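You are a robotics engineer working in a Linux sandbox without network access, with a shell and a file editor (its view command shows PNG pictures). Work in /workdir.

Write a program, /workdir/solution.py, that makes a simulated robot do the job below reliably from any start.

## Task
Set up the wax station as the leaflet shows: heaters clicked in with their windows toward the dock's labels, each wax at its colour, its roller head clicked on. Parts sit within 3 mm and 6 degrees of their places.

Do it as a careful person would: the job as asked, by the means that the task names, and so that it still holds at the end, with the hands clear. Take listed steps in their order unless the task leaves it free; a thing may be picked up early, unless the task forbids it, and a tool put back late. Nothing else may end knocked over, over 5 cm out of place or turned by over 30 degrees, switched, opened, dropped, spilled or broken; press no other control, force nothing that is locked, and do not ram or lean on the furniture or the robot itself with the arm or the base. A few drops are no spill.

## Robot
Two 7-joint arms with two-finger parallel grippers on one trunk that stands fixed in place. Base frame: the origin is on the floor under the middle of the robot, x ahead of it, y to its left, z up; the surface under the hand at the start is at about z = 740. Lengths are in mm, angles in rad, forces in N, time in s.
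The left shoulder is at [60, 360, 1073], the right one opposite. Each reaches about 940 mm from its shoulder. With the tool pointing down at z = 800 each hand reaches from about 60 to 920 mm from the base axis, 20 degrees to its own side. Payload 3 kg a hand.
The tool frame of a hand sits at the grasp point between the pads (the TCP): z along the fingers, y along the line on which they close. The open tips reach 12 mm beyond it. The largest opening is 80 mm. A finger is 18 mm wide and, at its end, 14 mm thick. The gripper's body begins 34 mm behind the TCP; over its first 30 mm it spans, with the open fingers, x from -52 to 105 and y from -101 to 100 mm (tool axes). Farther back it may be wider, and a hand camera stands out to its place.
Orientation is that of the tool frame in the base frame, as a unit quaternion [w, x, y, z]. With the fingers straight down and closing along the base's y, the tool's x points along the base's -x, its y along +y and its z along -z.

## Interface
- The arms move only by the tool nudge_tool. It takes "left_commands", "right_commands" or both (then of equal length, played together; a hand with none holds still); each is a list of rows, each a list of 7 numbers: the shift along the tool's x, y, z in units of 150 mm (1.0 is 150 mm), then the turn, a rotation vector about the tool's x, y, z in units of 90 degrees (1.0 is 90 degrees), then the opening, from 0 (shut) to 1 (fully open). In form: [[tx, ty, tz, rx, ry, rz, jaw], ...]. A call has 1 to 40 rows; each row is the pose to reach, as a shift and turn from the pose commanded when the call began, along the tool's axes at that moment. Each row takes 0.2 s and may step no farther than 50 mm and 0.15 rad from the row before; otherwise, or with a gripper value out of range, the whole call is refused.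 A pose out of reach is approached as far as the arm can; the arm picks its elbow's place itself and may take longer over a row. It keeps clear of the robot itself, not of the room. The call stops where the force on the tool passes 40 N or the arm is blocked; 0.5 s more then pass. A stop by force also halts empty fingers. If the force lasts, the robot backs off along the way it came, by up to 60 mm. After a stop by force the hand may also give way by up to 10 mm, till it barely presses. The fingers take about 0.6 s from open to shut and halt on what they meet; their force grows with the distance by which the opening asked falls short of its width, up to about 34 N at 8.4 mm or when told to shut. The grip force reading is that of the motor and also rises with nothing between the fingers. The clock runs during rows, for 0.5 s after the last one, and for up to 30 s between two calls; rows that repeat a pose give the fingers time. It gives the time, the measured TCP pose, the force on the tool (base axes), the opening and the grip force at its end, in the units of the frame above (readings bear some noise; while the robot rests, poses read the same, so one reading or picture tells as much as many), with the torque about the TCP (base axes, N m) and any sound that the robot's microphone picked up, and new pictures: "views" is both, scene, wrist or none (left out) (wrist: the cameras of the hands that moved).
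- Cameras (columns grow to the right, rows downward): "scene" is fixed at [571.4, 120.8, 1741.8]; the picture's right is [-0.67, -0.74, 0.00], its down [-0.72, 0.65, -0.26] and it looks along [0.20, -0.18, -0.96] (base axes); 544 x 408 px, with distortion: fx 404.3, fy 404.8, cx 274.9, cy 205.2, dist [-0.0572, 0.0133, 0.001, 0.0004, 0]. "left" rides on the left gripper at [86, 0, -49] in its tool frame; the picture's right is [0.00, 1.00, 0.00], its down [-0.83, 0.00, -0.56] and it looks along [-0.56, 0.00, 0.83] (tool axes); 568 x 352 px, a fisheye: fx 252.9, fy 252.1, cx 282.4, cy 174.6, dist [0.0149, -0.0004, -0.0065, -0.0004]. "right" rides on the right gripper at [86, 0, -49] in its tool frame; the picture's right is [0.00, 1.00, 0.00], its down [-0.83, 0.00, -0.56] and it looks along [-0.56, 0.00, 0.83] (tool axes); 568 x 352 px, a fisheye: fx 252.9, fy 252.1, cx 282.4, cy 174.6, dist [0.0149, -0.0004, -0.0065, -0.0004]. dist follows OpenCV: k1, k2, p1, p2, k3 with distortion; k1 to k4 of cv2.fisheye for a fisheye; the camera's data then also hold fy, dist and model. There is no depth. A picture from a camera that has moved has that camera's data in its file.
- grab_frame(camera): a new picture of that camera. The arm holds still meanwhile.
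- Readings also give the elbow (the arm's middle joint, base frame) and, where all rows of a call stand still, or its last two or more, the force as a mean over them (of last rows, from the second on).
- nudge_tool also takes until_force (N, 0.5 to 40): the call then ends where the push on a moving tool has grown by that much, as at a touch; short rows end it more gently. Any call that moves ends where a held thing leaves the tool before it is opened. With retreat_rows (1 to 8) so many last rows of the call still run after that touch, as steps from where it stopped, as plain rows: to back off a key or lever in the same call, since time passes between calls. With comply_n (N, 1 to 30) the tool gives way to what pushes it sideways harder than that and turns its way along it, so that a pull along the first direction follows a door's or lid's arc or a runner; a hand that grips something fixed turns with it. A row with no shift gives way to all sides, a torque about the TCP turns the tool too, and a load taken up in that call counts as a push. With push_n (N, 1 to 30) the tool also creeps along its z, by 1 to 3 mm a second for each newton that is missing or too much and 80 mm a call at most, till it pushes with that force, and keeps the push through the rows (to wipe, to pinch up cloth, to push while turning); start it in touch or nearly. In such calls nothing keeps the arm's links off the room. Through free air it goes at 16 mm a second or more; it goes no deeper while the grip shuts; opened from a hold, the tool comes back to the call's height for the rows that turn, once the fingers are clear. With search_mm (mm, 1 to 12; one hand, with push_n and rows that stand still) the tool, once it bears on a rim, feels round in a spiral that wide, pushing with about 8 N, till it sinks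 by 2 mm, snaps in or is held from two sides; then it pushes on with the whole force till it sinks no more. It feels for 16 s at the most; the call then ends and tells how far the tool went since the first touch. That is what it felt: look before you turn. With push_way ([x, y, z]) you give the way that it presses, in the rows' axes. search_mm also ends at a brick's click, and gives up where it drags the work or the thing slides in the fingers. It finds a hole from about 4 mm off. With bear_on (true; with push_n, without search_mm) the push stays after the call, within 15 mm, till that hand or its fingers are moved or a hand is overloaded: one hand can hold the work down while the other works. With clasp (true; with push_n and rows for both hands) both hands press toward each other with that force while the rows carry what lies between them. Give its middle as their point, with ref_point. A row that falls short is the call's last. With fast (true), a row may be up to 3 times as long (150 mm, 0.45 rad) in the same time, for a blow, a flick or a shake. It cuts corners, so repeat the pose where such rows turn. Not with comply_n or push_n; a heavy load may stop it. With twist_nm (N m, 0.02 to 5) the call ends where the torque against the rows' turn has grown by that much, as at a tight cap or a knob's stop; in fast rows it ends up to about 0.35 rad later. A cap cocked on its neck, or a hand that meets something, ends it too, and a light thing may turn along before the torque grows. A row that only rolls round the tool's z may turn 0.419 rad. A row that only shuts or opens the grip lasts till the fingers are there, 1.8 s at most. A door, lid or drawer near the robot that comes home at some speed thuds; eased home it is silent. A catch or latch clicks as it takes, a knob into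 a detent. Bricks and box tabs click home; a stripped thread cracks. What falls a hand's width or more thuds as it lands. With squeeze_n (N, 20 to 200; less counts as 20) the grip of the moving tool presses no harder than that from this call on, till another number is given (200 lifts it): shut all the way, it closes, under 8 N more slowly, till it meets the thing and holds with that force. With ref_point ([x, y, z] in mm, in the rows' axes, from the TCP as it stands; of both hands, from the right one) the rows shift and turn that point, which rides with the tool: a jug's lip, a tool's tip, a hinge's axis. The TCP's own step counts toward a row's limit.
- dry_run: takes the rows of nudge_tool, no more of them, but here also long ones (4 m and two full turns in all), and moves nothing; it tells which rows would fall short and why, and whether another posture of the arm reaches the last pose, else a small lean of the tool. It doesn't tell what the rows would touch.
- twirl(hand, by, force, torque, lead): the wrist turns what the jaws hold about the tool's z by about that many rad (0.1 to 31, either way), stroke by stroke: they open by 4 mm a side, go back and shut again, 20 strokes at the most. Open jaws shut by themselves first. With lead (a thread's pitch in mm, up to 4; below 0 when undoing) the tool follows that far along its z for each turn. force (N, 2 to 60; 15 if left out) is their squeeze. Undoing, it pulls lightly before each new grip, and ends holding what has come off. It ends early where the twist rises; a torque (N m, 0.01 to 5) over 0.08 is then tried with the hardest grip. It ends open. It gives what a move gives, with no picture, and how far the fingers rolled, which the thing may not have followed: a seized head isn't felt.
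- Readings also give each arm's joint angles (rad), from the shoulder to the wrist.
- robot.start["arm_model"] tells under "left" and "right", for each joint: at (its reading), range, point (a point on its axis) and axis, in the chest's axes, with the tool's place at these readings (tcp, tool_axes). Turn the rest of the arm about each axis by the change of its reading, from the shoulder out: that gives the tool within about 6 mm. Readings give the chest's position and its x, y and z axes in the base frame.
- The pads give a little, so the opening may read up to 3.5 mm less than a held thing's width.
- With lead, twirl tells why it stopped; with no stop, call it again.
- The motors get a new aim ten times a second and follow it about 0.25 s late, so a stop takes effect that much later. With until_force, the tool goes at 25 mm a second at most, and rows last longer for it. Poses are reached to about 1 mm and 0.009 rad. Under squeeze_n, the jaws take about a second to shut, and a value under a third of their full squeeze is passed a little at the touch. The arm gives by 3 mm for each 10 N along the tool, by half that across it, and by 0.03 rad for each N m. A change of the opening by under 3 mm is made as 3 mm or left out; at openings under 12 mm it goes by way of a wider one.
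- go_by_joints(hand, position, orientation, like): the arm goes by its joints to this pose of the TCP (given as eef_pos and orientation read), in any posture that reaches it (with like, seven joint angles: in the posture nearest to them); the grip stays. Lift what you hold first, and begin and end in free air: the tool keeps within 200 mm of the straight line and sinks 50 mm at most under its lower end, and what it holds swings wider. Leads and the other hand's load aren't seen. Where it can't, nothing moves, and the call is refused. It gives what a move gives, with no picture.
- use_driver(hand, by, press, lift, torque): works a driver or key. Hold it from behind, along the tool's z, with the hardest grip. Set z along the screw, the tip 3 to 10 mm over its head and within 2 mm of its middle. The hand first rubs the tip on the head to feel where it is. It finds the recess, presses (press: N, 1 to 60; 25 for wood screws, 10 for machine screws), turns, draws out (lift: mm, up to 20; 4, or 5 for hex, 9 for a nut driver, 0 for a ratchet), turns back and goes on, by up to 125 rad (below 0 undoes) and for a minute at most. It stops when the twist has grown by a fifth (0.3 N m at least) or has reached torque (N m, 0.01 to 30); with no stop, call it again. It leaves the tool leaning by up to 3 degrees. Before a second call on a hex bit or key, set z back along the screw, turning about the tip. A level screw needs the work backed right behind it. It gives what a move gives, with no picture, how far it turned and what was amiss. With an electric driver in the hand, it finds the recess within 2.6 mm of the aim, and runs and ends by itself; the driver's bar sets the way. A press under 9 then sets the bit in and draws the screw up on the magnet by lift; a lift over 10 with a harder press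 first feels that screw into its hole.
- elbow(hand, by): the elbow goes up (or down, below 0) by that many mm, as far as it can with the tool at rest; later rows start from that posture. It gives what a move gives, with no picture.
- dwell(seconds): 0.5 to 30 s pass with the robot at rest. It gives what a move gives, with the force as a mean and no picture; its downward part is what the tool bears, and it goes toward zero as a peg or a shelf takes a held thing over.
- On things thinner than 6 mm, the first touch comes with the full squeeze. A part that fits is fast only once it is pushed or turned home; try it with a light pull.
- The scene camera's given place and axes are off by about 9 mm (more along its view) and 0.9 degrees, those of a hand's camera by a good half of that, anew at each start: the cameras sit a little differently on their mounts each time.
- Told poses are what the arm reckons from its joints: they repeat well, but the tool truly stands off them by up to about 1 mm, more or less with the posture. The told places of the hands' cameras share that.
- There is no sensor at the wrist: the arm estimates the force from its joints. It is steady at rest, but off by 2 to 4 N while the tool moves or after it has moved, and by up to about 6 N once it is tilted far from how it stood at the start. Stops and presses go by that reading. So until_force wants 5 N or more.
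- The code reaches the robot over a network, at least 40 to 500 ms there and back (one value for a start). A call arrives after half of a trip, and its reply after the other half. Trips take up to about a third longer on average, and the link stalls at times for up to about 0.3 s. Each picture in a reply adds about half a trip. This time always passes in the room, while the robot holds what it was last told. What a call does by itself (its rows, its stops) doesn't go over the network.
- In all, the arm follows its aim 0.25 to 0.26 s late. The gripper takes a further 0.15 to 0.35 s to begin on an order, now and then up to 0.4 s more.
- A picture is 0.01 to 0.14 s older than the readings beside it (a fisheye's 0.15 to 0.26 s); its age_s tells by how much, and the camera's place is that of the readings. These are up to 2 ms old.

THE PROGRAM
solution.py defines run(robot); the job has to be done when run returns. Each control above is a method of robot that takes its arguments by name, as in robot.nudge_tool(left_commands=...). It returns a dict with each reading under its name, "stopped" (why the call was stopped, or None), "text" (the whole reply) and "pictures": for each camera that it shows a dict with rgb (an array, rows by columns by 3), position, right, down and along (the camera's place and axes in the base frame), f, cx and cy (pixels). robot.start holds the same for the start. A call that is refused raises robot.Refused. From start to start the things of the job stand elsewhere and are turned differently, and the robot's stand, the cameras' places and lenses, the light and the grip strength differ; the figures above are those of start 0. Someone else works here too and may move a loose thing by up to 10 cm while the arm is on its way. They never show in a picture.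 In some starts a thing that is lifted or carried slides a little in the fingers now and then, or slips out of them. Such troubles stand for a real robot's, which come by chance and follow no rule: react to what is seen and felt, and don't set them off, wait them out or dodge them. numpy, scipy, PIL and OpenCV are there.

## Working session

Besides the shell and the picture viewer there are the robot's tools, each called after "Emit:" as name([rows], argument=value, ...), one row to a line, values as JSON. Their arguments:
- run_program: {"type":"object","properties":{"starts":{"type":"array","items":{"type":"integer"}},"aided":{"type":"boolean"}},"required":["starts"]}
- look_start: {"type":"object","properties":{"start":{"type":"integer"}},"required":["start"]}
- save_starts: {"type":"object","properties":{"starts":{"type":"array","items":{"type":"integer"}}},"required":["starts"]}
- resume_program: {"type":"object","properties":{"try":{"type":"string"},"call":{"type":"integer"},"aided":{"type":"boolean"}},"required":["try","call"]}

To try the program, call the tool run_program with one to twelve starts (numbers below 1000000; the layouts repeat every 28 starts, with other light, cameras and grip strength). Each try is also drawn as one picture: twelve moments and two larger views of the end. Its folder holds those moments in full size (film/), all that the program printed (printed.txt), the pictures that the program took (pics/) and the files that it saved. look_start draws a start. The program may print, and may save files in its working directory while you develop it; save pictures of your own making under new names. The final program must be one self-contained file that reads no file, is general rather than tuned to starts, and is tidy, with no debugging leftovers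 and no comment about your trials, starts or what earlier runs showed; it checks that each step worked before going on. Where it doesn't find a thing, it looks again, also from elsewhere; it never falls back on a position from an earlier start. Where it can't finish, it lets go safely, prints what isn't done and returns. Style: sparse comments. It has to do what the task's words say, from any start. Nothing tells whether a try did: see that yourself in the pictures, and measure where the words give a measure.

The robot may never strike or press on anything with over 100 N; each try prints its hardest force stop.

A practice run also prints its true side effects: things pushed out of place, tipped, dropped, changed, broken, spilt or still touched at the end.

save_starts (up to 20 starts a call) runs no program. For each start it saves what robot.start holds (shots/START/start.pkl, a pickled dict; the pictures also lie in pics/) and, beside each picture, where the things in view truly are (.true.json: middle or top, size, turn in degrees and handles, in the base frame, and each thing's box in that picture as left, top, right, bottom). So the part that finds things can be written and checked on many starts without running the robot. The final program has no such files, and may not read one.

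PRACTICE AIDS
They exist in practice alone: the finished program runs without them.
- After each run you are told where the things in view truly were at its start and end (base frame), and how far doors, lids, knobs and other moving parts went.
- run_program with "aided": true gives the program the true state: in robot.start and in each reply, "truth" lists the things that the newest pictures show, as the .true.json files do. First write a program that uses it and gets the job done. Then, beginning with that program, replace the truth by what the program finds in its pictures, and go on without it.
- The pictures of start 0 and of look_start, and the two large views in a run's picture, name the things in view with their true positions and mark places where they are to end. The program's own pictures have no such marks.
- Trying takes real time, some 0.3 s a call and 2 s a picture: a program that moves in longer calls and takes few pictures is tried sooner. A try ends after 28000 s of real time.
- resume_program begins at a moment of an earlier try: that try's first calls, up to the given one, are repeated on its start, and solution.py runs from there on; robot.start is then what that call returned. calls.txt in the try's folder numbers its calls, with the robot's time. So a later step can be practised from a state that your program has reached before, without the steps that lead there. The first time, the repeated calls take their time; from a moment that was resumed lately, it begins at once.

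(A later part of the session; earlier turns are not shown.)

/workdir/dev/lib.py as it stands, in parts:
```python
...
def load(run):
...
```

View /workdir/view/a.png

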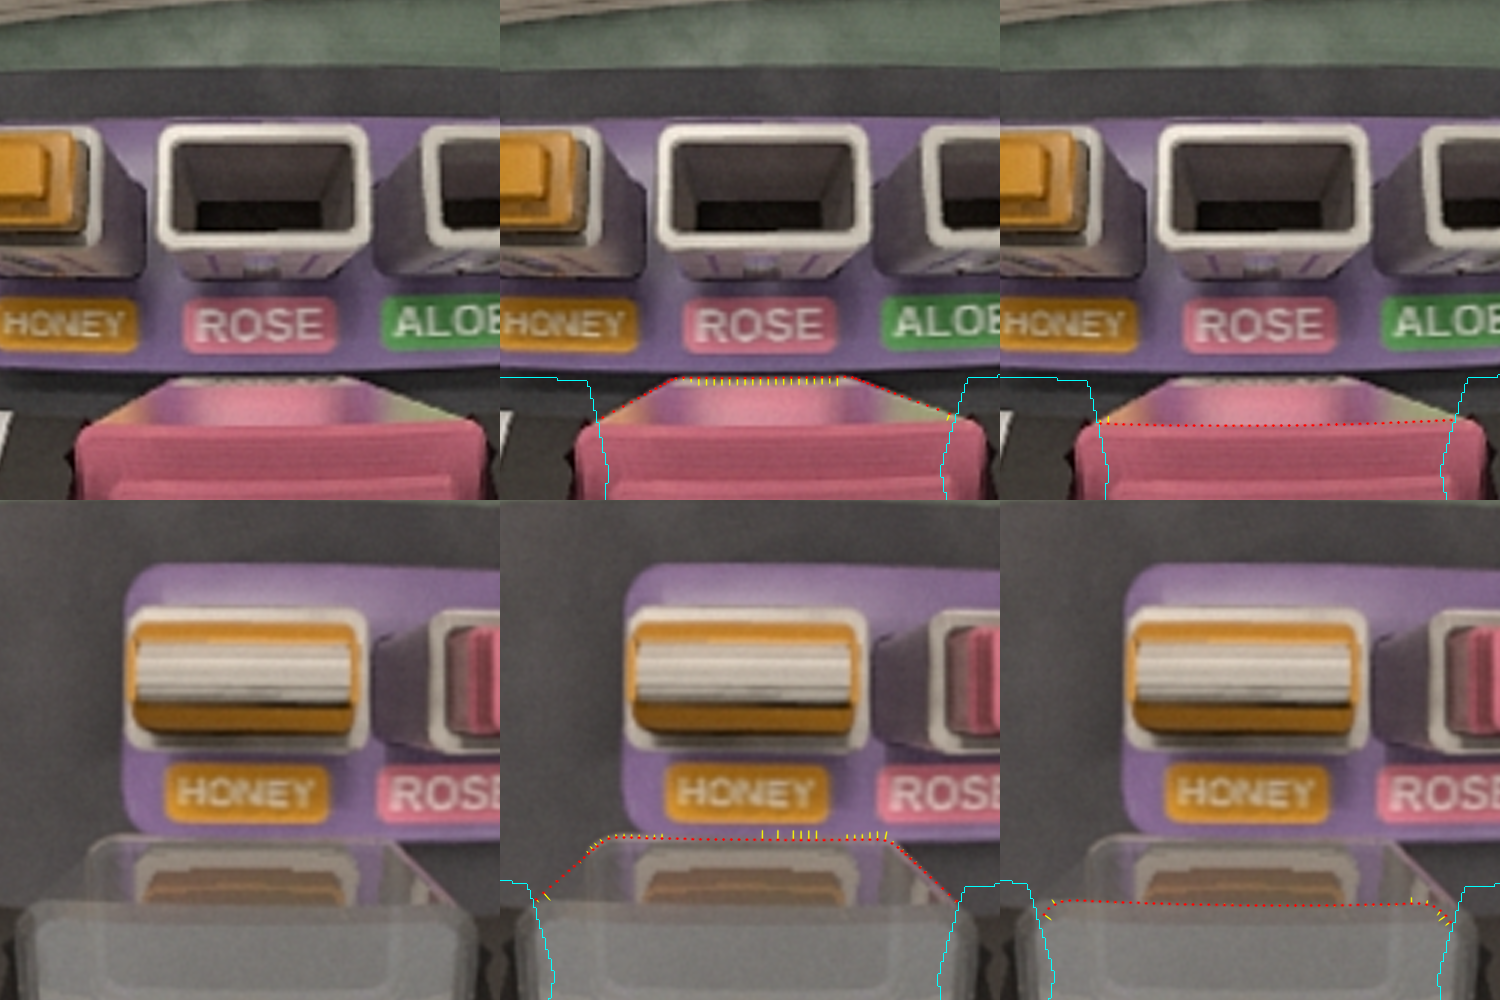

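```bash
cd /workdir; dev/st 021_start315 "cover yellow" 170 | tail -32; echo; dev/lg 021_start315 | grep -v '^    ' | sed -n '/===== wax pink/,/===== head yellow/p' | cut -c1-130 | grep -v "before grip\|seat seen\|lowered"
```

```text
    l 1 {} jaw 68 -> [735.9 128.9 823.3] off [0.5 -1. 0.4] 0.2 F [0.6 -0.4 -0.5] op 67.7 867.7 
    l 6 {'until_force': 8} jaw 68 -> [735.6 130.3 794.6] off [0.2 0.4 -0.3] 0.2 F [-0.1 -0.1 0.1] op 67.7 869.6 
    l 3 {'squeeze_n': 20} jaw 0 -> [735.5 130.4 794.5] off [-0.1 0.1 -0.1] 0.0 F [-0.1 0. 0.1] op 55.8 871.6 
    l 7 {} jaw 0 -> [735.2 130.7 844.3] off [-0.3 0.3 -0.2] 0.0 F [-0.6 -1. -0.9] op 55.8 873.7 
    l 10 {} jaw 0 -> [814. 123.8 981.9] off [-0.5 -0.6 0.4] 0.2 F [-1.1 0.7 -0.3] op 55.8 876.4 
    l 1 {'until_force': 12} jaw 0 -> [814.5 124.4 963.9] off [0. -0. -0.6] 0.2 F [0.7 -1.8 -0.1] op 55.8 877.7 
 in hand cover SLID [77. 69. 68. 58. 68. 66. 58. 79.] change [-0.1 -16. -3.6] [-17.3 0.1 0.1] at [805.1 124.3 936.2] yaw -90 tilt 17
 seat seen 0.68 [-0.7 -0.1 0. ] [-0. -0. -0.3]
    l 3 {} jaw 0 -> [860.4 125.6 970.9] off [0.8 0.4 0.3] 0.2 F [-1. -0.1 -1.3] op 55.8 879.6 
    l 1 {} jaw 0 -> [859.3 125.1 966.9] off [-0.3 -0.1 0.3] 0.2 F [-0.6 0.7 -1.9] op 55.8 880.5 
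    l 12 {'until_force': 8} jaw 0 -> [859.6 125.7 958.2] off [-0. 0.5 47.2] 0.1 F [-1.8 0.8 -2.4] op 55.8 882.0 STOP4 force
 lowered: left 39.2 
    l 8 {'push_n': 18, , 'comply_n': 3} jaw 0 -> [859.7 123.8 943.7] off [0.1 -1.9 -14.5] 0.1 F [-2.3 0.4 10.9] op 55.8 884.3 
    l 8 {'push_n': 3, , 'comply_n': 3} jaw 0 -> [859.7 123.8 943.4] off [0. 0. -0.3] 0.3 F [-2.1 -0.4 3. ] op 55.8 886.6 
 released: left 24.4 False 
    l 3 {} jaw 61 -> [859.7 123.5 943.5] off [0. -0.3 0.1] 0.3 F [-2. -0.3 -1. ] op 60.8 888.7 thud
    l 2 {} jaw 61 -> [859.3 125.1 975.4] off [-0.4 1.6 -3.1] 0.2 F [0.4 -1. -1. ] op 60.8 889.9 
    l 1 {} jaw 61 -> [859.4 123.5 978.8] off [-0.3 0. 0.3] 0.2 F [0.7 -0.8 -1.6] op 60.8 890.8 
 in seat cover 0.0 0.41 [-2.1 -0.4 -1.7]
 in seat cover 8.0 0.40 [-0.9 0.2 -1.5]
 in seat cover 16.0 0.36 [0.9 -0.3 3.4]
 in seat cover 24.0 0.36 [1. -0.2 -3.8]
    l 2 {} jaw 61 -> [859.6 123. 1009.1] off [0.2 -0.5 0.3] 0.1 F [0.4 0.5 -2. ] op 60.8 892.2 
 in seat cover 0.0 0.45 [-0.7 -1.2 -1.9]
    l 1 {} jaw 61 -> [859.2 125.8 1009. ] off [-0.2 0.6 -0.1] 0.2 F [-0.1 0.1 -1.4] op 60.8 893.4 
    l 3 {} jaw 20 -> [859.2 125.9 1009.1] off [0. 0.1 0.1] 0.0 F [0. 0.1 -1.4] op 20.9 896.3 
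    l 18 {'until_force': 8} jaw 20 -> [859.7 124.3 925.3] off [0.3 -0.9 4.4] 0.2 F [-0.5 -1.4 0.8] op 20.9 900.9 STOP18 force
    l 8 {'push_n': 18, , 'comply_n': 3} jaw 20 -> [860.2 123.9 925.1] off [0.5 -0.4 -0.2] 0.9 F [-1.4 -1.6 17.9] op 20.9 903.2 
    l 8 {'push_n': 29, , 'comply_n': 3} jaw 20 -> [861.2 123.1 924.9] off [1. -0.8 -0.2] 0.5 F [-1.2 -0.4 28.9] op 20.9 905.4 
    l 8 {'push_n': 3, , 'comply_n': 3} jaw 20 -> [860.5 125. 925.3] off [-0.7 1.9 0.4] 1.0 F [-1.3 -0.9 2.2] op 20.9 907.7 
 pressed: left -3.6 False 
    l 2 {} jaw 20 -> [860.1 124.8 953.1] off [-0.4 -0.2 -2.2] 0.2 F [0.2 -1.5 -1.7] op 20.9 908.8 

===== wax pink
 CHECKPOINT 165
plan rose wax right c6.0 az 4 t 45^ L610 -> az 0 t 45^ L708 h104 SEAT
 in hand rose wax SLID [92. 80. 76. 51. 96. 75. 48. 94.] change [-0.1 -17.9 0.6] [-9.4 0.1 0.1] at [787.1 50.4 931.1] yaw -90 tilt
 in hand rose wax [98. 49. 92. 71. 91. 91. 42. 94.] change [-0. 0. 0.4] [-0. 0. -0.] at [807.5 49.1 933.6] yaw -90 tilt 0
SETBACK the rose wax didn't go in
 in hand rose wax [101. 86. 91. 76. 84. 90. 78. 89.] change [0. -0. -0.] [0. -0. -0.1] at [854.8 -244.1 820.8] yaw -87 tilt 0
 CHECKPOINT 227
plan rose wax right c5.8 az 4 t 45^ L610 -> az 1 t 45^ L707 h104 SEAT
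plan rose wax right c7.7 az 4 t 50^ L608 -> az 1 t 50^ L703 h104 SEAT
plan rose wax right c9.9 az 4 t 55^ L609 -> az 1 t 55^ L699 h104 SEAT
SETBACK things aren't where they were
 CHECKPOINT 233
search rose wax 0.65 at [871.7 -242. 805.9] yaw 94 tilt 0
plan rose wax right c5.9 az 4 t 45^ L627 -> az 1 t 45^ L707 h104 SEAT
 in hand rose wax SLID [93. 80. 75. 50. 95. 74. 46. 93.] change [0.1 -18.1 0.4] [-9.4 -0. 0.2] at [787.4 49.1 932.4] yaw -89 tilt 
 in hand rose wax [95. 49. 89. 71. 89. 88. 42. 93.] change [-0. 0. 0.7] [-0. -0. -0.] at [807.7 48.3 933.6] yaw -90 tilt 0
SETBACK the rose wax didn't go in
 in hand rose wax [108. 93. 92. 77. 95. 90. 78. 88.] change [-0. 0.1 0. ] [-0. 0. -0.1] at [871.6 -242.7 821.3] yaw -86 tilt 0
 CHECKPOINT 300
plan rose wax right c5.8 az 4 t 45^ L627 -> az 1 t 45^ L707 h104 SEAT
plan rose wax right c7.6 az 4 t 50^ L625 -> az 1 t 50^ L702 h104 SEAT
plan rose wax right c9.8 az 4 t 55^ L625 -> az 1 t 55^ L699 h104 SEAT
SETBACK things aren't where they were
 CHECKPOINT 306
search rose wax 0.77 at [889.1 -240.8 805.9] yaw 94 tilt 0
plan rose wax right c5.8 az 4 t 45^ L644 -> az 1 t 45^ L707 h104 SEAT
 in hand rose wax [102. 79. 73. 53. 95. 72. 44. 93.] change [0.2 -0.9 0.4] [-0. -0. 0.1] at [794.3 48.4 932.9] yaw -89 tilt 0
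 released: left 17.2 False 
 in seat rose wax 0.0 0.62 [-0.1 1. 1.5]
 pressed: left -0.1 False 
===== wax green
 CHECKPOINT 344
plan aloe wax right c2.7 az 62 t 46^ L487 -> az -0 t 45v L421 h86 to [656.6 -262.1 747.9]
 in hand aloe wax [100. 90. 90. 90. 89. 55. 46. 18.] change [-0.9 0.8 0.2] [-0. 0.6 -0.1] at [656.7 -262.3 821.6] yaw 90 tilt 1
SETBACK there is no room to put the aloe wax down
 in hand aloe wax [101. 88. 88. 88. 71. 88. 44. 25.] change [0. -0.1 -0.2] [0. 0. -0.1] at [659.9 -366.7 767.9] yaw -28 tilt 91
 CHECKPOINT 368
plan aloe wax right c2.7 az 62 t 46^ L487 -> az -0 t 45v L421 h86 to [656.6 -262.1 747.9]
plan aloe wax right c3.0 az 62 t 46^ L484 -> az -0 t 45v L415 h101 to [656.6 -262.1 747.9]
plan aloe wax right c4.5 az 62 t 36^ L486 -> az -0 t 55v L424 h86 to [656.6 -262.1 747.9]
SETBACK the right arm fell short by 108 mm
 in hand aloe wax [94. 83. 83. 83. 84. 83. 15. 34.] change [-0.8 -0.7 -0.2] [-0. 0.7 -0.1] at [660.7 -367.3 767.7] yaw -27 tilt 91
 CHECKPOINT 391
plan aloe wax right c2.7 az 62 t 46^ L487 -> az -0 t 45v L421 h86 to [656.6 -262.1 747.9]
plan aloe wax right c3.0 az 62 t 46^ L484 -> az -0 t 45v L415 h101 to [656.6 -262.1 747.9]
plan aloe wax right c4.5 az 62 t 36^ L486 -> az -0 t 55v L424 h86 to [656.6 -262.1 747.9]
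plan aloe wax right c4.8 az 62 t 36^ L483 -> az -0 t 55v L417 h101 to [656.6 -262.1 747.9]
plan aloe wax right c5.2 az 62 t 26v L488 -> az -0 t 65^ L414 h86 to [634.7 -218.1 747.9]
 in hand aloe wax SLID [93. 98. 98. 97. 40. 98. 52. 54.] change [-0.1 -6. 0.2] [-3.1 -0. -0.2] at [638.2 -218.3 820.3] yaw 90 tilt
 CHECKPOINT 409
plan aloe wax right c0.2 az -0 t 40^ L411 -> az 1 t 40^ L680 h104 SEAT
 in hand aloe wax [88. 83. 85. 36. 86. 84. 33. 87.] change [-0.4 0.4 1.4] [0. 0.1 -0. ] at [796.9 -25.4 934.1] yaw -90 tilt 0
 released: left 25.0 False 
 in seat aloe wax 0.0 0.55 [-1.1 0.5 2.3]
 pressed: left 0.5 False 
===== head yellow
```

```bash
cd /workdir; dev/lg 021_start334 | grep -v '^    ' | sed -n '/===== head yellow/,$p' | cut -c1-140 | grep -v "seat seen"
```

```text
===== head yellow
 CHECKPOINT 266
plan yellow roller head left c2.0 az 5 t 40^ L516 -> az 0 t 40^ L639 h18 SEAT
 before grip yellow roller head 0.79 moved [-0.7 0.1 0. ] at [651.5 56.9 761.6] yaw -85 tilt 0
 before grip yellow roller head 0.76 moved [0.2 -0.6 0. ] at [651.7 56.3 761.6] yaw -85 tilt 0
SETBACK the yellow roller head slipped out at [664.6 61. 915.2]
SETBACK the yellow roller head slipped out
 CHECKPOINT 280
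search yellow roller head 0.00 none
search yellow roller head 0.00 none
search yellow roller head 0.00 none
SETBACK outside a move no way was found to bring a head to its seat
 CHECKPOINT 311
search yellow roller head 0.00 none
search yellow roller head 0.00 none
search yellow roller head 0.00 none
SETBACK outside a move no way was found to bring a head to its seat
 CHECKPOINT 342
search yellow roller head 0.00 none
search yellow roller head 0.00 none
search yellow roller head 0.00 none
SETBACK outside a move no way was found to bring a head to its seat
===== head pink
 CHECKPOINT 375
 unwound left [-0.1 0.1 -0. 2. 0. 1. -2.3] 
search yellow roller head 0.00 none
search yellow roller head 0.00 none
search yellow roller head 0.00 none
plan pink roller head left c0.0 az -8 t 40^ L554 -> az 0 t 40^ L666 h18 SEAT
 before grip pink roller head 0.84 moved [-0.3 0. 0. ] at [651.7 -33.3 761.6] yaw -98 tilt 0
 before grip pink roller head 0.89 moved [0.2 0.2 0. ] at [651.9 -33.1 761.6] yaw -98 tilt 0
 in hand pink roller head [84. 69. 59. 70. 70. 41. 47. 54.] change [0.2 -0.7 1.2] [-0. 0.1 0.2] at [816.3 45. 913.3] yaw -90 tilt 0
 lowered: left 7.5 
 released: left 1.5 True 
 in seat pink roller head 0.0 0.90 [0.6 -0.9 1.8]
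===== head green
 CHECKPOINT 432
plan green roller head right c0.0 az -0 t 40^ L631 -> az 1 t 40^ L673 h18 SEAT
 before grip green roller head 0.84 moved [-0.6 -0.4 0. ] at [651.7 146.3 761.6] yaw -90 tilt 0
 before grip green roller head 0.85 moved [0.1 -0.4 0. ] at [651.8 145.9 761.6] yaw -90 tilt 0
 in hand green roller head [102. 86. 87. 87. 86. 86. 87. 86.] change [0.2 0.7 0.5] [-0. 0. -0.1] at [818.2 -28.4 912.1] yaw -90 tilt 0
 lowered: left 7.1 
 released: left 1.4 True 
 in seat green roller head 0.0 0.94 [0.1 0.1 2.4]
===== cover yellow
===== cover pink
 CHECKPOINT 459
plan cover left c1.5 az 4 t 40^ L545 -> az 0 t 40^ L664 h47 SEAT
 before grip cover 0.72 moved [-0. 0.5 0. ] at [732.4 127.1 771.7] yaw -85 tilt 0
 before grip cover 0.91 moved [-0.4 -0.9 0. ] at [732. 126.3 771.7] yaw -86 tilt 0
 in hand cover [104. 89. 90. 60. 72. 90. 62. 68.] change [0.3 0.1 1.5] [0. -0. -0.] at [811.5 45.8 942. ] yaw -90 tilt 0
 lowered: left 1.6 
 released: left 1.6 False 
 in seat cover 0.0 0.79 [-0.2 -0.4 1.3]
===== cover green
 CHECKPOINT 479
plan cover right c0.1 az -3 t 40^ L612 -> az 0 t 40^ L672 h47 SEAT
 before grip cover 0.85 moved [-0.3 -0.4 0. ] at [731.9 26.1 771.7] yaw -93 tilt 0
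 before grip cover 0.87 moved [-0.1 -0.1 0. ] at [731.9 25.9 771.7] yaw -93 tilt 0
 in hand cover [105. 90. 91. 56. 72. 91. 61. 68.] change [0.1 -0.4 1.4] [0. -0. 0.] at [812.9 -30.3 942.8] yaw -90 tilt 0
 lowered: left 1.1 
 released: left 1.1 False 
 in seat cover 0.0 0.75 [0.1 0.4 1.9]
===== bottle blue
 CHECKPOINT 501
plan oil bottle right c8.3 az 15 t 45^ L455 -> az 16 t 45^ L640 h110 SEAT
 before grip oil bottle 0.54 moved [-0.2 -0.3 0. ] at [666.7 -143.9 803.7] yaw -75 tilt 0
 before grip oil bottle 0.52 moved [0.1 -0.1 0. ] at [666.8 -144. 803.7] yaw -75 tilt 0
 in hand oil bottle [88. 75. 75. 36. 68. 63. 27. 32.] change [-0.4 -0.4 -0.7] [-0. 0.2 0. ] at [792.3 -98.7 850.7] yaw -74 tilt 1
 lowered: left 13.4 
 released: left 12.2 False 
 in seat oil bottle 0.0 0.18 [0.1 0.2 -0.6]
 in seat oil bottle 8.0 0.14 [0.4 0.1 -0.3]
 in seat oil bottle 16.0 0.16 [-0.2 -0.2 1.2]
 in seat oil bottle 0.0 0.19 [1.3 -0.1 -0.7]
 in seat oil bottle 8.0 0.15 [0.9 0.4 0.5]
 in seat oil bottle 16.0 0.16 [1.4 0.3 -1.3]
SETBACK the oil bottle isn't in its seat
 CHECKPOINT 533
search oil bottle 0.00 none
search oil bottle 0.00 none
search oil bottle 0.00 none
SETBACK outside a move no way was found to bring a bottle to its seat
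 CHECKPOINT 564
search oil bottle 0.00 none
search oil bottle 0.00 none
search oil bottle 0.00 none
SETBACK outside a move no way was found to bring a bottle to its seat
 CHECKPOINT 595
search oil bottle 0.00 none
search oil bottle 0.00 none
search oil bottle 0.00 none
SETBACK outside a move no way was found to bring a bottle to its seat
 in seat honey wax 0.0 0.96 [-0.1 0. 1.1]
 in seat cover 0.0 0.72 [1.3 -1. -3.8]
 in seat cover 0.0 0.74 [0.8 0. 0.3]
```

```bash
cd /workdir; dev/st 021_start334 "head yellow" 200 | head -24; echo; dev/st 021_start334 "bottle blue" 200 | head -36; for r in runs/02[01]*; do echo ${r##*start} $(grep -h "slipped out at" $r/printed.txt | sed 's/SETBACK the//; s/slipped out at//' | tr '\n' ';'); done
```

```text
===== head yellow
 CHECKPOINT 266
plan yellow roller head left c2.0 az 5 t 40^ L516 -> az 0 t 40^ L639 h18 SEAT
    r 15 {} jaw 13 -> [621.6 -459.7 1048.7] off [1.6 0.3 -1.3] 0.4 F [-0.1 0.3 -0.7] op 13.4 587.3 
    l 12 {} jaw 58 -> [651.7 56.8 926.2] off [-0.6 0. -1.1] 0.2 F [-0.9 -0.7 -3.1] op 58.7 592.2 
 before grip yellow roller head 0.79 moved [-0.7 0.1 0. ] at [651.5 56.9 761.6] yaw -85 tilt 0
    l 5 {'until_force': 12} jaw 58 -> [651.9 57.1 802.7] off [0.4 0.2 0.2] 0.1 F [2.3 0.8 -1.1] op 58.7 598.9 
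 before grip yellow roller head 0.76 moved [0.2 -0.6 0. ] at [651.7 56.3 761.6] yaw -85 tilt 0
    l 1 {} jaw 58 -> [651.7 55.9 802.8] off [-0. -0.4 0.3] 0.2 F [2.4 0.6 -1.2] op 58.7 600.8 
    l 8 {'until_force': 8} jaw 58 -> [651.5 55.6 764.5] off [-0.2 -0.7 -0.7] 0.3 F [0.1 1.1 -1.4] op 58.7 603.4 
    l 3 {'squeeze_n': 200} jaw 0 -> [651.4 55.7 764.5] off [-0.1 0.1 0. ] 0.0 F [0.2 1.1 -1.5] op 45.8 605.3 
    l 7 {} jaw 0 -> [651.8 56.5 814.3] off [0.4 0.8 -0.2] 0.0 F [0.3 2.4 -1.4] op 45.8 607.7 
    l 13 {} jaw 0 -> [664.6 61. 932.7] off [-152.2 -59.9 0.5] 4.4 F [0.5 -0.1 -3.3] op 35.8 609.8 STOP6 the held thing left the tool
SETBACK the yellow roller head slipped out at [664.6 61. 915.2]
SETBACK the yellow roller head slipped out
    l 3 {} jaw 48 -> [664.7 61.3 932.2] off [0.1 0.3 -0.5] 0.1 F [0.8 -0.3 -3.1] op 47.5 612.1 
    l 3 {} jaw 48 -> [664.3 61.2 973. ] off [-0.4 -0.1 0.8] 0.0 F [-0.2 0.9 -1.4] op 47.5 613.7 
 CHECKPOINT 280
    l 4 {} jaw 48 -> [595.5 140.4 998. ] off [1. -0.4 0.3] 0.3 F [-0.6 -0.5 -1.8] op 47.5 617.1 
    l 5 {} jaw 48 -> [594.5 -19.6 996.2] off [-0.3 -0.4 -1.5] 0.3 F [-0.5 0.2 -1.7] op 47.5 619.9 
    l 4 {} jaw 48 -> [644.8 61.7 968.6] off [0.2 0.8 0.9] 0.1 F [0.8 0.3 -2.1] op 47.5 622.3 
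    l 4 {} jaw 48 -> [545.1 60.5 966.7] off [0.5 -0.2 -1. ] 0.6 F [1.2 -0.2 -0.8] op 47.5 625.0 
search yellow roller head 0.00 none
    l 11 {} jaw 48 -> [651.5 364.9 1017. ] off [0.3 -0.6 -0.7] 0.3 F [-1.6 0.3 -3.1] op 47.5 629.1 

===== bottle blue
 CHECKPOINT 501
plan oil bottle right c8.3 az 15 t 45^ L455 -> az 16 t 45^ L640 h110 SEAT
    r 7 {} jaw 33 -> [666.4 -143.5 945.6] off [-0.5 0.1 1.7] 0.2 F [0. -1.1 1.6] op 32.8 1047.2 
 before grip oil bottle 0.54 moved [-0.2 -0.3 0. ] at [666.7 -143.9 803.7] yaw -75 tilt 0
    r 3 {'until_force': 12} jaw 33 -> [666.9 -142.7 886.7] off [0.2 1.2 0. ] 0.3 F [-1. 1.4 1.8] op 32.8 1051.4 
 before grip oil bottle 0.52 moved [0.1 -0.1 0. ] at [666.8 -144. 803.7] yaw -75 tilt 0
    r 1 {} jaw 33 -> [666.9 -144.4 886.7] off [0.1 -0.4 0. ] 0.2 F [-1.9 0. 0.7] op 32.8 1053.4 
    r 6 {'until_force': 8} jaw 33 -> [667.3 -144.3 857.8] off [0.5 -0.3 0.1] 0.2 F [-0.9 1.5 2.1] op 32.8 1055.7 
    r 3 {'squeeze_n': 200} jaw 0 -> [667.2 -144.3 857.7] off [-0.1 0. -0.1] 0.0 F [-1.1 1.1 2.2] op 19.7 1057.4 
    r 7 {} jaw 0 -> [666.6 -143.5 907.1] off [-0.6 0.8 -0.6] 0.2 F [-0.8 -0.3 -0.1] op 19.7 1059.8 
    r 12 {} jaw 0 -> [792.1 -100.7 1039.4] off [0. -1. 0.6] 0.1 F [-1.3 -0.8 1.5] op 19.7 1063.4 
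    r 6 {'until_force': 12} jaw 0 -> [792. -99.2 905.1] off [-0.1 0.5 3.4] 0.2 F [-0.7 0.5 5. ] op 19.7 1069.8 
    r 1 {} jaw 0 -> [792. -99. 905.1] off [-0.1 0.7 3.4] 0.4 F [-2.4 -1.3 10.5] op 19.7 1071.1 
    r 1 {} jaw 0 -> [792.6 -99.8 905. ] off [0.5 -0.1 3.3] 0.3 F [-0.7 -0.1 17.6] op 19.7 1072.3 
    r 1 {} jaw 0 -> [792.3 -99.3 905. ] off [0.2 0.4 3.3] 0.4 F [-1.4 -0.8 23.4] op 19.7 1073.4 
    r 1 {} jaw 0 -> [792.1 -99.8 905. ] off [0. -0.1 3.3] 0.7 F [-1.5 -0.4 25.8] op 19.7 1074.7 
 in hand oil bottle [88. 75. 75. 36. 68. 63. 27. 32.] change [-0.4 -0.4 -0.7] [-0. 0.2 0. ] at [792.3 -98.7 850.7] yaw -74 tilt 1
 seat seen 0.84 [-0.3 -0.2 0. ] [-0. 0. -0.7]
    r 4 {} jaw 0 -> [856.1 -98.6 889.6] off [-1.1 -0.1 -12.8] 1.5 F [-0.9 1.6 9.2] op 19.7 1077.4 
    r 1 {} jaw 0 -> [857.2 -98.6 897.2] off [-0. -0.1 -5.2] 0.3 F [-1. -0.9 1. ] op 19.7 1078.5 
    r 1 {} jaw 0 -> [857.7 -99.7 901.9] off [0.5 -1.2 -0.5] 0.3 F [-1.5 -0.7 0.2] op 19.7 1079.7 
    r 1 {} jaw 0 -> [856.9 -98. 899.1] off [-0.3 0.5 0.7] 0.5 F [-0.3 -0.2 2. ] op 19.7 1080.8 
    r 1 {} jaw 0 -> [857.3 -98.2 898.5] off [0.1 0.3 0.1] 0.4 F [-1. 0.6 1.2] op 19.7 1081.9 
    r 7 {'until_force': 8} jaw 0 -> [857.4 -98.2 889.8] off [0.2 0.3 21.4] 0.3 F [-2. -0.7 2.8] op 19.7 1084.0 STOP5 force
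 lowered: left 13.4 
    r 8 {'push_n': 18, , 'comply_n': 3} jaw 0 -> [860. -97.1 888.8] off [2.6 1.1 -1. ] 0.8 F [1.5 1.6 18.1] op 19.7 1086.5 
    r 8 {'push_n': 3, , 'comply_n': 3} jaw 0 -> [858.5 -98.3 888.6] off [-1.5 -1.2 -0.2] 0.5 F [-0.8 -0.9 3.2] op 19.7 1089.0 
 released: left 12.2 False 
    r 3 {} jaw 25 -> [858.5 -98.4 887.6] off [0. -0.1 -1. ] 0.0 F [-1.5 0.4 1.6] op 24.7 1091.0 
    r 2 {} jaw 25 -> [858.6 -98.6 922.1] off [0.1 -0.2 -0.5] 0.0 F [-0.8 0.8 3.1] op 24.7 1092.5 
 in seat oil bottle 0.0 0.18 [0.1 0.2 -0.6]
 in seat oil bottle 8.0 0.14 [0.4 0.1 -0.3]
 in seat oil bottle 16.0 0.16 [-0.2 -0.2 1.2]
    r 2 {} jaw 25 -> [858.4 -98.7 951.8] off [-0.2 -0.1 -0.3] 0.2 F [-1.1 1.1 0.6] op 24.7 1094.6 
 in seat oil bottle 0.0 0.19 [1.3 -0.1 -0.7]
280
282
285
291
311
312
315
319
323
329
332
334 heater [709.1 188.7 879.6]; yellow roller head [664.6 61. 915.2];
```

```bash
cd /workdir; dev/st 021_start315 "wax green" 420 | grep -v "before grip" | sed -n '1,60p' | cut -c1-210; ls runs/021_start334 runs/021_start334/film | head -40 | tr '\n' ' '
```

```text
===== wax green
 CHECKPOINT 344
plan aloe wax right c2.7 az 62 t 46^ L487 -> az -0 t 45v L421 h86 to [656.6 -262.1 747.9]
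    r 20 {} jaw 61 -> [760.6 -155.1 950.4] off [-0.2 -0.1 0.4] 0.3 F [0.5 1. -0.2] op 61.6 542.3 
    r 19 {} jaw 61 -> [663.4 -360.7 950. ] off [0.9 -0.2 -0.1] 0.2 F [3.8 -0.9 -2.3] op 61.6 546.7 
    r 3 {} jaw 61 -> [646.8 -392.9 950.6] off [-0.2 0.1 0.6] 0.2 F [2.6 -1.4 -2.3] op 61.6 548.0 
    r 7 {'until_force': 12} jaw 61 -> [647.2 -394. 793.6] off [0.2 -0.5 -0.2] 0.4 F [3.2 -2.8 -1.1] op 61.6 555.3 
    r 1 {} jaw 61 -> [647.2 -394.2 793.6] off [0.3 -0.5 -0.2] 0.3 F [3. -2.7 -1.5] op 61.6 556.5 
    r 8 {'until_force': 8} jaw 61 -> [647.3 -393.5 757. ] off [0.4 0.2 -0.4] 0.5 F [3. -0.5 -1.6] op 61.6 558.7 
    r 3 {'squeeze_n': 200} jaw 0 -> [647.1 -393.4 757.1] off [-0.2 0.1 0.1] 0.2 F [3.5 -0.3 -1.3] op 49.3 560.9 
    r 7 {} jaw 0 -> [646.9 -393.4 807.6] off [-0.2 0. 0.5] 0.1 F [2.3 -1.9 -3.2] op 49.3 563.0 
    r 24 {} jaw 0 -> [652.5 -263.1 969.8] off [0.9 -1. 0.5] 0.4 F [0.5 -2. -2.9] op 49.3 568.4 
    r 5 {'until_force': 12} jaw 0 -> [651.9 -261.9 849. ] off [0.3 0.2 0.2] 0.2 F [-0.1 0. -3.7] op 49.3 573.9 
 in hand aloe wax [100. 90. 90. 90. 89. 55. 46. 18.] change [-0.9 0.8 0.2] [-0. 0.6 -0.1] at [656.7 -262.3 821.6] yaw 90 tilt 1
    r 1 {} jaw 0 -> [652.1 -262.1 848.2] off [-0.3 -0. -0.4] 0.3 F [0.9 0.7 -2.2] op 49.3 575.2 
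    r 5 {'until_force': 6} jaw 0 -> [652.1 -262. 843.9] off [-0.3 0.1 18.3] 0.3 F [0.7 -2. -0.7] op 49.3 576.3 
SETBACK there is no room to put the aloe wax down
    r 23 {} jaw 0 -> [648.7 -392.8 970. ] off [1.5 -0. 1. ] 0.4 F [1.7 -1.2 -3.8] op 49.3 581.6 
    r 8 {'until_force': 12} jaw 0 -> [646.9 -391.4 771.4] off [-0.3 1.4 -1.2] 0.5 F [1.6 -1.5 -4.4] op 49.3 590.1 
 in hand aloe wax [101. 88. 88. 88. 71. 88. 44. 25.] change [0. -0.1 -0.2] [0. 0. -0.1] at [659.9 -366.7 767.9] yaw -28 tilt 91
    r 1 {} jaw 0 -> [647. -393.5 773.7] off [-0. -0.6 1. ] 0.2 F [1.5 -0.3 -3. ] op 49.3 591.5 
    r 5 {'until_force': 6} jaw 0 -> [647.1 -393.6 757.2] off [0.1 -0.7 7.5] 0.2 F [2.5 -3.7 -2.4] op 49.3 593.2 STOP5 force
    r 3 {} jaw 61 -> [647.1 -392.6 757.2] off [0. 1. 0.] 0.0 F [2. -2.6 -2.4] op 61.6 594.6 
    r 2 {} jaw 61 -> [647. -393.1 787.5] off [-0.1 -0.5 0.3] 0.1 F [3.8 -2.2 -1.4] op 61.6 595.7 
 CHECKPOINT 368
plan aloe wax right c2.7 az 62 t 46^ L487 -> az -0 t 45v L421 h86 to [656.6 -262.1 747.9]
plan aloe wax right c3.0 az 62 t 46^ L484 -> az -0 t 45v L415 h101 to [656.6 -262.1 747.9]
plan aloe wax right c4.5 az 62 t 36^ L486 -> az -0 t 55v L424 h86 to [656.6 -262.1 747.9]
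    r 5 {} jaw 61 -> [646.1 -393.4 894.3] off [-0.9 -0.4 -0. ] 0.6 F [2.4 -0.7 -2.7] op 61.6 599.2 
    r 5 {'until_force': 12} jaw 61 -> [648.2 -392.6 793.1] off [0.2 0. -0.7] 0.3 F [3.6 -1.9 -1.3] op 61.6 604.2 
    r 1 {} jaw 61 -> [649.1 -393.4 794.7] off [0.9 0.1 0.9] 0.2 F [2. -1.7 -2. ] op 61.6 605.4 
    r 8 {'until_force': 8} jaw 61 -> [648.3 -394. 758. ] off [0.1 -0.5 -0. ] 0.2 F [1.9 0. 0. ] op 61.6 607.7 
    r 3 {'squeeze_n': 200} jaw 0 -> [648.4 -394.3 758. ] off [0.1 -0.3 0. ] 0.4 F [1.6 -0.6 -1.5] op 49.7 609.3 
    r 7 {} jaw 0 -> [648.2 -393.7 807.6] off [-0.2 0.6 -0.4] 0.2 F [1.1 -0.1 -1.9] op 49.7 611.5 
    r 25 {} jaw 0 -> [652.1 -262.4 969.8] off [0.5 -0.3 0.4] 0.3 F [-1.9 -0.7 -2.6] op 49.7 617.6 
    r 5 {'until_force': 12} jaw 0 -> [652.1 -261.9 968.1] off [0.5 0.2 119.3] 0.2 F [1.2 -0.8 -2.7] op 49.7 618.5 
    r 3 {} jaw 0 -> [652. -262. 965.2] off [0.4 0.1 116.4] 0.6 F [1.9 0.9 -2.1] op 49.7 619.4 
    r 3 {} jaw 0 -> [653.1 -261.1 961.6] off [1.5 1. 112.8] 0.6 F [2.2 -1.5 -3.5] op 49.7 620.2 
    r 3 {} jaw 0 -> [653. -261.2 958.9] off [1.4 0.9 110.1] 0.6 F [1. -0.3 -3. ] op 49.7 621.1 
    r 3 {} jaw 0 -> [653.4 -261. 956.5] off [1.8 1.1 107.7] 1.1 F [1.2 0.4 -2.8] op 49.7 622.0 
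SETBACK the right arm fell short by 108 mm
    r 19 {} jaw 0 -> [645.7 -392.8 969.9] off [-1.3 0.2 0.5] 0.4 F [0.8 -0.3 -4.1] op 49.7 626.8 
    r 8 {'until_force': 12} jaw 0 -> [647.4 -392.3 772.8] off [0.4 0.7 -0.6] 0.3 F [2.1 0.5 -5.2] op 49.7 635.3 
 in hand aloe wax [94. 83. 83. 83. 84. 83. 15. 34.] change [-0.8 -0.7 -0.2] [-0. 0.7 -0.1] at [660.7 -367.3 767.7] yaw -27 tilt 91
    r 1 {} jaw 0 -> [646.8 -393.1 773.7] off [0. 0. -0.3] 0.5 F [1.7 0.7 -4.5] op 49.7 636.6 
    r 5 {'until_force': 6} jaw 0 -> [647.2 -392.9 765.6] off [0.4 0.2 14.6] 0.2 F [1.5 -1.5 -3.1] op 49.7 638.0 STOP4 force
    r 3 {} jaw 62 -> [647.3 -392.8 765.5] off [0.1 0.1 -0.1] 0.1 F [1.6 -1.4 -2.2] op 61.6 639.5 
    r 2 {} jaw 62 -> [646.5 -393.3 795. ] off [-0.8 -0.5 -0.5] 0.1 F [1.9 -2.2 -2.9] op 61.6 640.5 
 CHECKPOINT 391
plan aloe wax right c2.7 az 62 t 46^ L487 -> az -0 t 45v L421 h86 to [656.6 -262.1 747.9]
plan aloe wax right c3.0 az 62 t 46^ L484 -> az -0 t 45v L415 h101 to [656.6 -262.1 747.9]
plan aloe wax right c4.5 az 62 t 36^ L486 -> az -0 t 55v L424 h86 to [656.6 -262.1 747.9]
plan aloe wax right c4.8 az 62 t 36^ L483 -> az -0 t 55v L417 h101 to [656.6 -262.1 747.9]
plan aloe wax right c5.2 az 62 t 26v L488 -> az -0 t 65^ L414 h86 to [634.7 -218.1 747.9]
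    r 24 {} jaw 61 -> [646.8 -393.4 917.4] off [-0.1 -0.4 -0.2] 0.3 F [2.2 0.2 -3.7] op 61.6 647.8 
    r 5 {} jaw 61 -> [646.6 -392.5 917.7] off [-0.4 0.5 0.1] 0.3 F [0.8 -1. -1.6] op 61.6 649.5 
    r 5 {'until_force': 12} jaw 61 -> [646.3 -390.5 794.5] off [1.1 0.5 0.7] 0.4 F [3. -0.3 -2.8] op 61.6 655.4 
    r 1 {} jaw 61 -> [645.1 -391.7 793.6] off [-0.1 -0.6 -0.2] 0.3 F [2.7 0.5 -1.4] op 61.6 656.7 
    r 7 {'until_force': 8} jaw 61 -> [645.3 -390.8 760.3] off [0.1 0.3 0.3] 0.2 F [1.1 -1. -2.8] op 61.6 658.8 
    r 3 {'squeeze_n': 200} jaw 0 -> [645.4 -391.1 760.2] off [0.1 -0.3 -0.1] 0.1 F [1.6 -1.5 -2.9] op 49.3 660.9 
runs/021_start334: calls.txt film film.png fine.txt pics printed.txt shots.pk solution.py state_101.pk state_129.pk state_157.pk state_176.pk state_207.pk state_236.pk state_266.pk state_280.pk state_311.pk state_342.pk state_375.pk state_432.pk state_44.pk state_459.pk state_479.pk state_501.pk state_533.pk state_564.pk state_595.pk state_61.pk  runs/021_start334/film: 00_0s.png 01_44s.png 02_85s.png 03_152s.png 04_218s.png 05_308s.png 06_430s.png 07_593s.png 08_818s.png 
```

```bash
cd /workdir; dev/lg 021_start315 400 | awk '/===== wax green/{f=1} /===== head yellow/{f=0} f' | grep '^    r' | sed 's/off.* q / q /' | sed -n '9,13p;27,35p' | cut -c1-170; echo; dev/lg 021_start323 400 | grep -B12 "fell short" | sed 's/F \[.* q / q /' | cut -c1-190 | tail -16
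```

```text
    r 24 {} jaw 0 -> [652.5 -263.1 969.8]  q [-0.3 0.4 0.7 2.3 1.2 -0.5 -1. ] 568.4 
    r 5 {'until_force': 12} jaw 0 -> [651.9 -261.9 849. ]  q [0.6 0.6 -0.4 2.4 0.1 -0.6 0.3] 573.9 
    r 1 {} jaw 0 -> [652.1 -262.1 848.2]  q [0.6 0.6 -0.3 2.4 0.1 -0.6 0.3] 575.2 
    r 5 {'until_force': 6} jaw 0 -> [652.1 -262. 843.9]  q [0.6 0.6 -0.4 2.4 0. -0.6 0.3] 576.3 
    r 23 {} jaw 0 -> [648.7 -392.8 970. ]  q [-1.5 0.8 1.3 2.2 0.1 0.5 1.7] 581.6 
    r 3 {} jaw 0 -> [652. -262. 965.2]  q [1. 0.4 -0.8 2.5 0. -0.6 0.4] 619.4 
    r 3 {} jaw 0 -> [653.1 -261.1 961.6]  q [1. 0.4 -0.8 2.5 0. -0.6 0.4] 620.2 
    r 3 {} jaw 0 -> [653. -261.2 958.9]  q [1. 0.4 -0.8 2.5 0. -0.6 0.4] 621.1 
    r 3 {} jaw 0 -> [653.4 -261. 956.5]  q [0.9 0.4 -0.8 2.5 0. -0.6 0.4] 622.0 
    r 19 {} jaw 0 -> [645.7 -392.8 969.9]  q [-1.4 0.6 1.3 2.2 0. 0.5 1.8] 626.8 
    r 8 {'until_force': 12} jaw 0 -> [647.4 -392.3 772.8]  q [-1. 0.9 0.8 2.1 -0. 0.2 1.6] 635.3 
    r 1 {} jaw 0 -> [646.8 -393.1 773.7]  q [-1. 0.9 0.8 2.2 -0. 0.2 1.6] 636.6 
    r 5 {'until_force': 6} jaw 0 -> [647.2 -392.9 765.6]  q [-1. 0.9 0.8 2.1 -0. 0.2 1.6] 638.0 STOP4 force
    r 3 {} jaw 62 -> [647.3 -392.8 765.5]  q [-1. 0.9 0.8 2.1 -0. 0.2 1.6] 639.5 

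    r 6 {'until_force': 12} jaw 61 -> [599.7 -405.2 794.4] off [-0.4 -0.1 -0.3] 0.1  q [2.2 -0.7 -2.4 2.2 0.7 0.6 0.9] 349.8 
 before grip aloe wax 0.80 moved [0.5 -0.5 -1.7] at [613.3 -364.6 752.5] yaw -17 tilt 90
    r 1 {} jaw 61 -> [600.7 -405.5 795. ] off [0.1 0. 0.3] 0.2  q [2.2 -0.7 -2.4 2.2 0.7 0.6 0.9] 350.9 
    r 8 {'until_force': 8} jaw 61 -> [601. -405.9 757.6] off [0.4 -0.4 -0. ] 0.1  q [2.2 -0.8 -2.5 2.1 0.7 0.5 0.8] 353.1 
    r 3 {'squeeze_n': 200} jaw 0 -> [600.9 -406.1 757.7] off [-0.1 -0.2 0.1] 0.1  q [2.2 -0.8 -2.5 2.1 0.7 0.5 0.8] 355.1 
    r 7 {} jaw 0 -> [601. -405.7 807.4] off [0.1 0.4 -0.3] 0.0  q [2.2 -0.7 -2.4 2.2 0.7 0.6 0.9] 357.1 
    r 25 {} jaw 0 -> [623.3 -253. 983.7] off [0.3 -0. 0.3] 0.4  q [2.9 -0.2 -2.4 2.4 1.2 -0.5 -0.9] 362.7 
    r 5 {'until_force': 12} jaw 0 -> [623.6 -253.5 934.8] off [0.6 -0.5 71.2] 0.6  q [2.9 -0.4 -2.4 2.4 0.9 -0.6 -0.7] 365.4 
    r 2 {} jaw 0 -> [623.1 -254.4 929.7] off [0.1 -1.4 66.1] 1.0  q [2.9 -0.4 -2.4 2.4 0.9 -0.6 -0.7] 366.1 
    r 2 {} jaw 0 -> [624.3 -254.8 925.5] off [1.3 -1.8 61.9] 1.6  q [2.8 -0.4 -2.4 2.4 0.9 -0.6 -0.7] 366.9 
    r 2 {} jaw 0 -> [623.5 -255.8 921. ] off [0.5 -2.8 57.4] 1.7  q [2.8 -0.4 -2.4 2.4 0.9 -0.6 -0.7] 367.6 
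    r 2 {} jaw 0 -> [624.1 -255.7 917.7] off [1.1 -2.7 54.1] 2.1  q [2.9 -0.4 -2.5 2.4 0.8 -0.6 -0.7] 368.4 
SETBACK the right arm fell short by 54 mm
```

View /workdir/runs/021_start334/film.png

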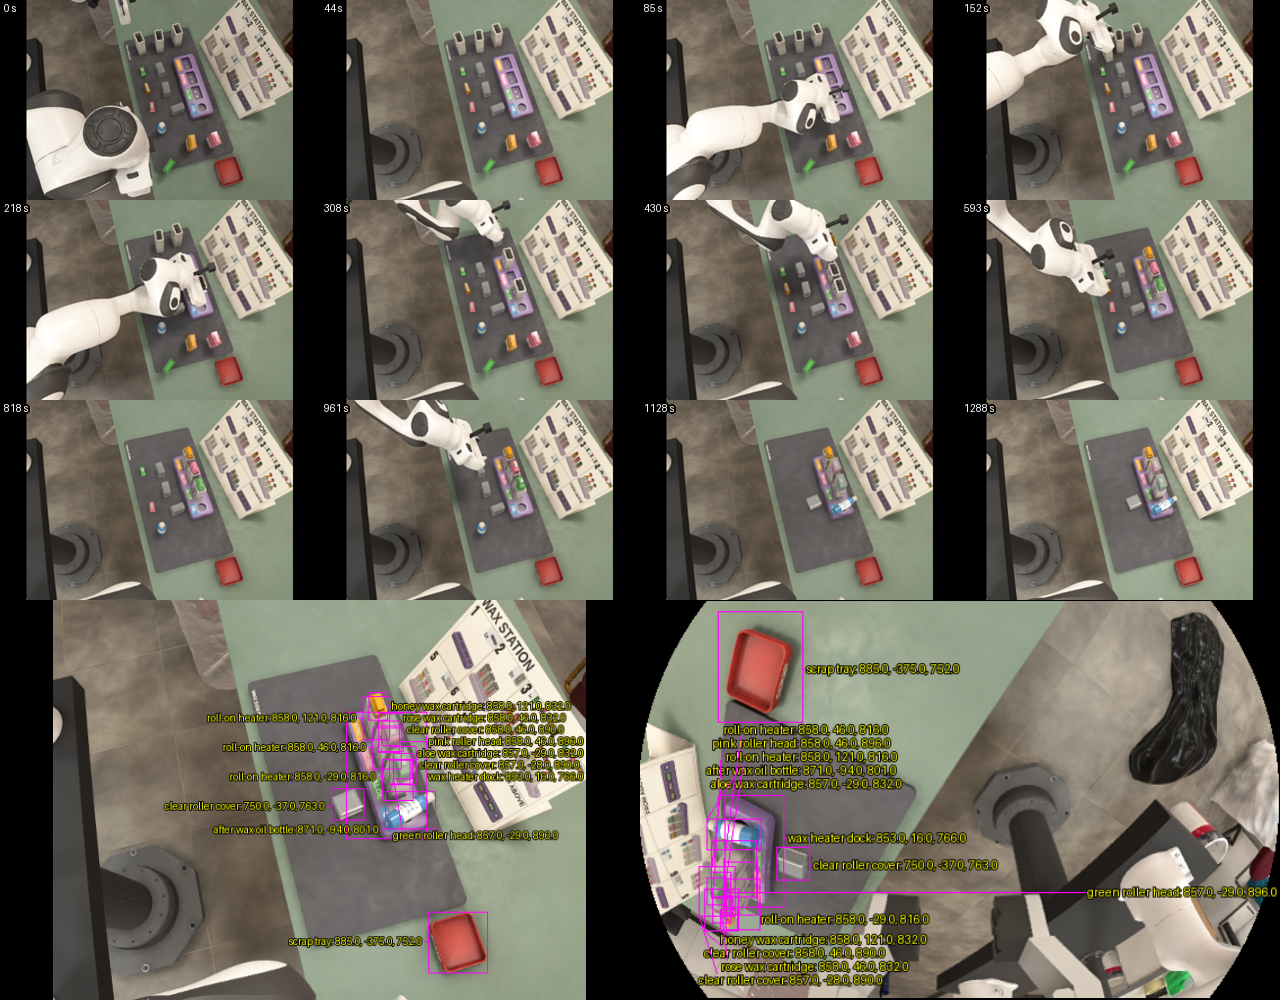

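```bash
cd /workdir
python3 - <<'EOF'
import pickle
s=pickle.load(open('/workdir/shots/0/start.pkl','rb'))
m=s['arm_model']['right']
for j in m['joints'] if isinstance(m,dict) and 'joints' in m else m: print(j)
EOF
for s in 312 323; do dev/st 021_start$s "wax yellow" 260 | grep -v '^    [lr] ' | cut -c1-230 | head -14; echo; done
```

```text
at
range
point
axis
slides
tcp
tool_axes
===== wax yellow
 CHECKPOINT 139
SETBACK outside a move no way was found to bring a wax to its seat
 CHECKPOINT 140
search honey wax 0.65 at [723.2 -375.5 751.9] yaw -37 tilt 90
SETBACK outside a move no way was found to bring a wax to its seat
 CHECKPOINT 150
search honey wax 0.68 at [723.1 -375.1 752.6] yaw -37 tilt 91
SETBACK outside a move no way was found to bring a wax to its seat

===== wax yellow
 CHECKPOINT 131
SETBACK outside a move no way was found to bring a wax to its seat
 CHECKPOINT 132
search honey wax 0.58 at [704.1 -384.5 751.2] yaw -36 tilt 90
SETBACK outside a move no way was found to bring a wax to its seat
 CHECKPOINT 142
search honey wax 0.66 at [705. -383.9 751.2] yaw -36 tilt 91
SETBACK outside a move no way was found to bring a wax to its seat
```

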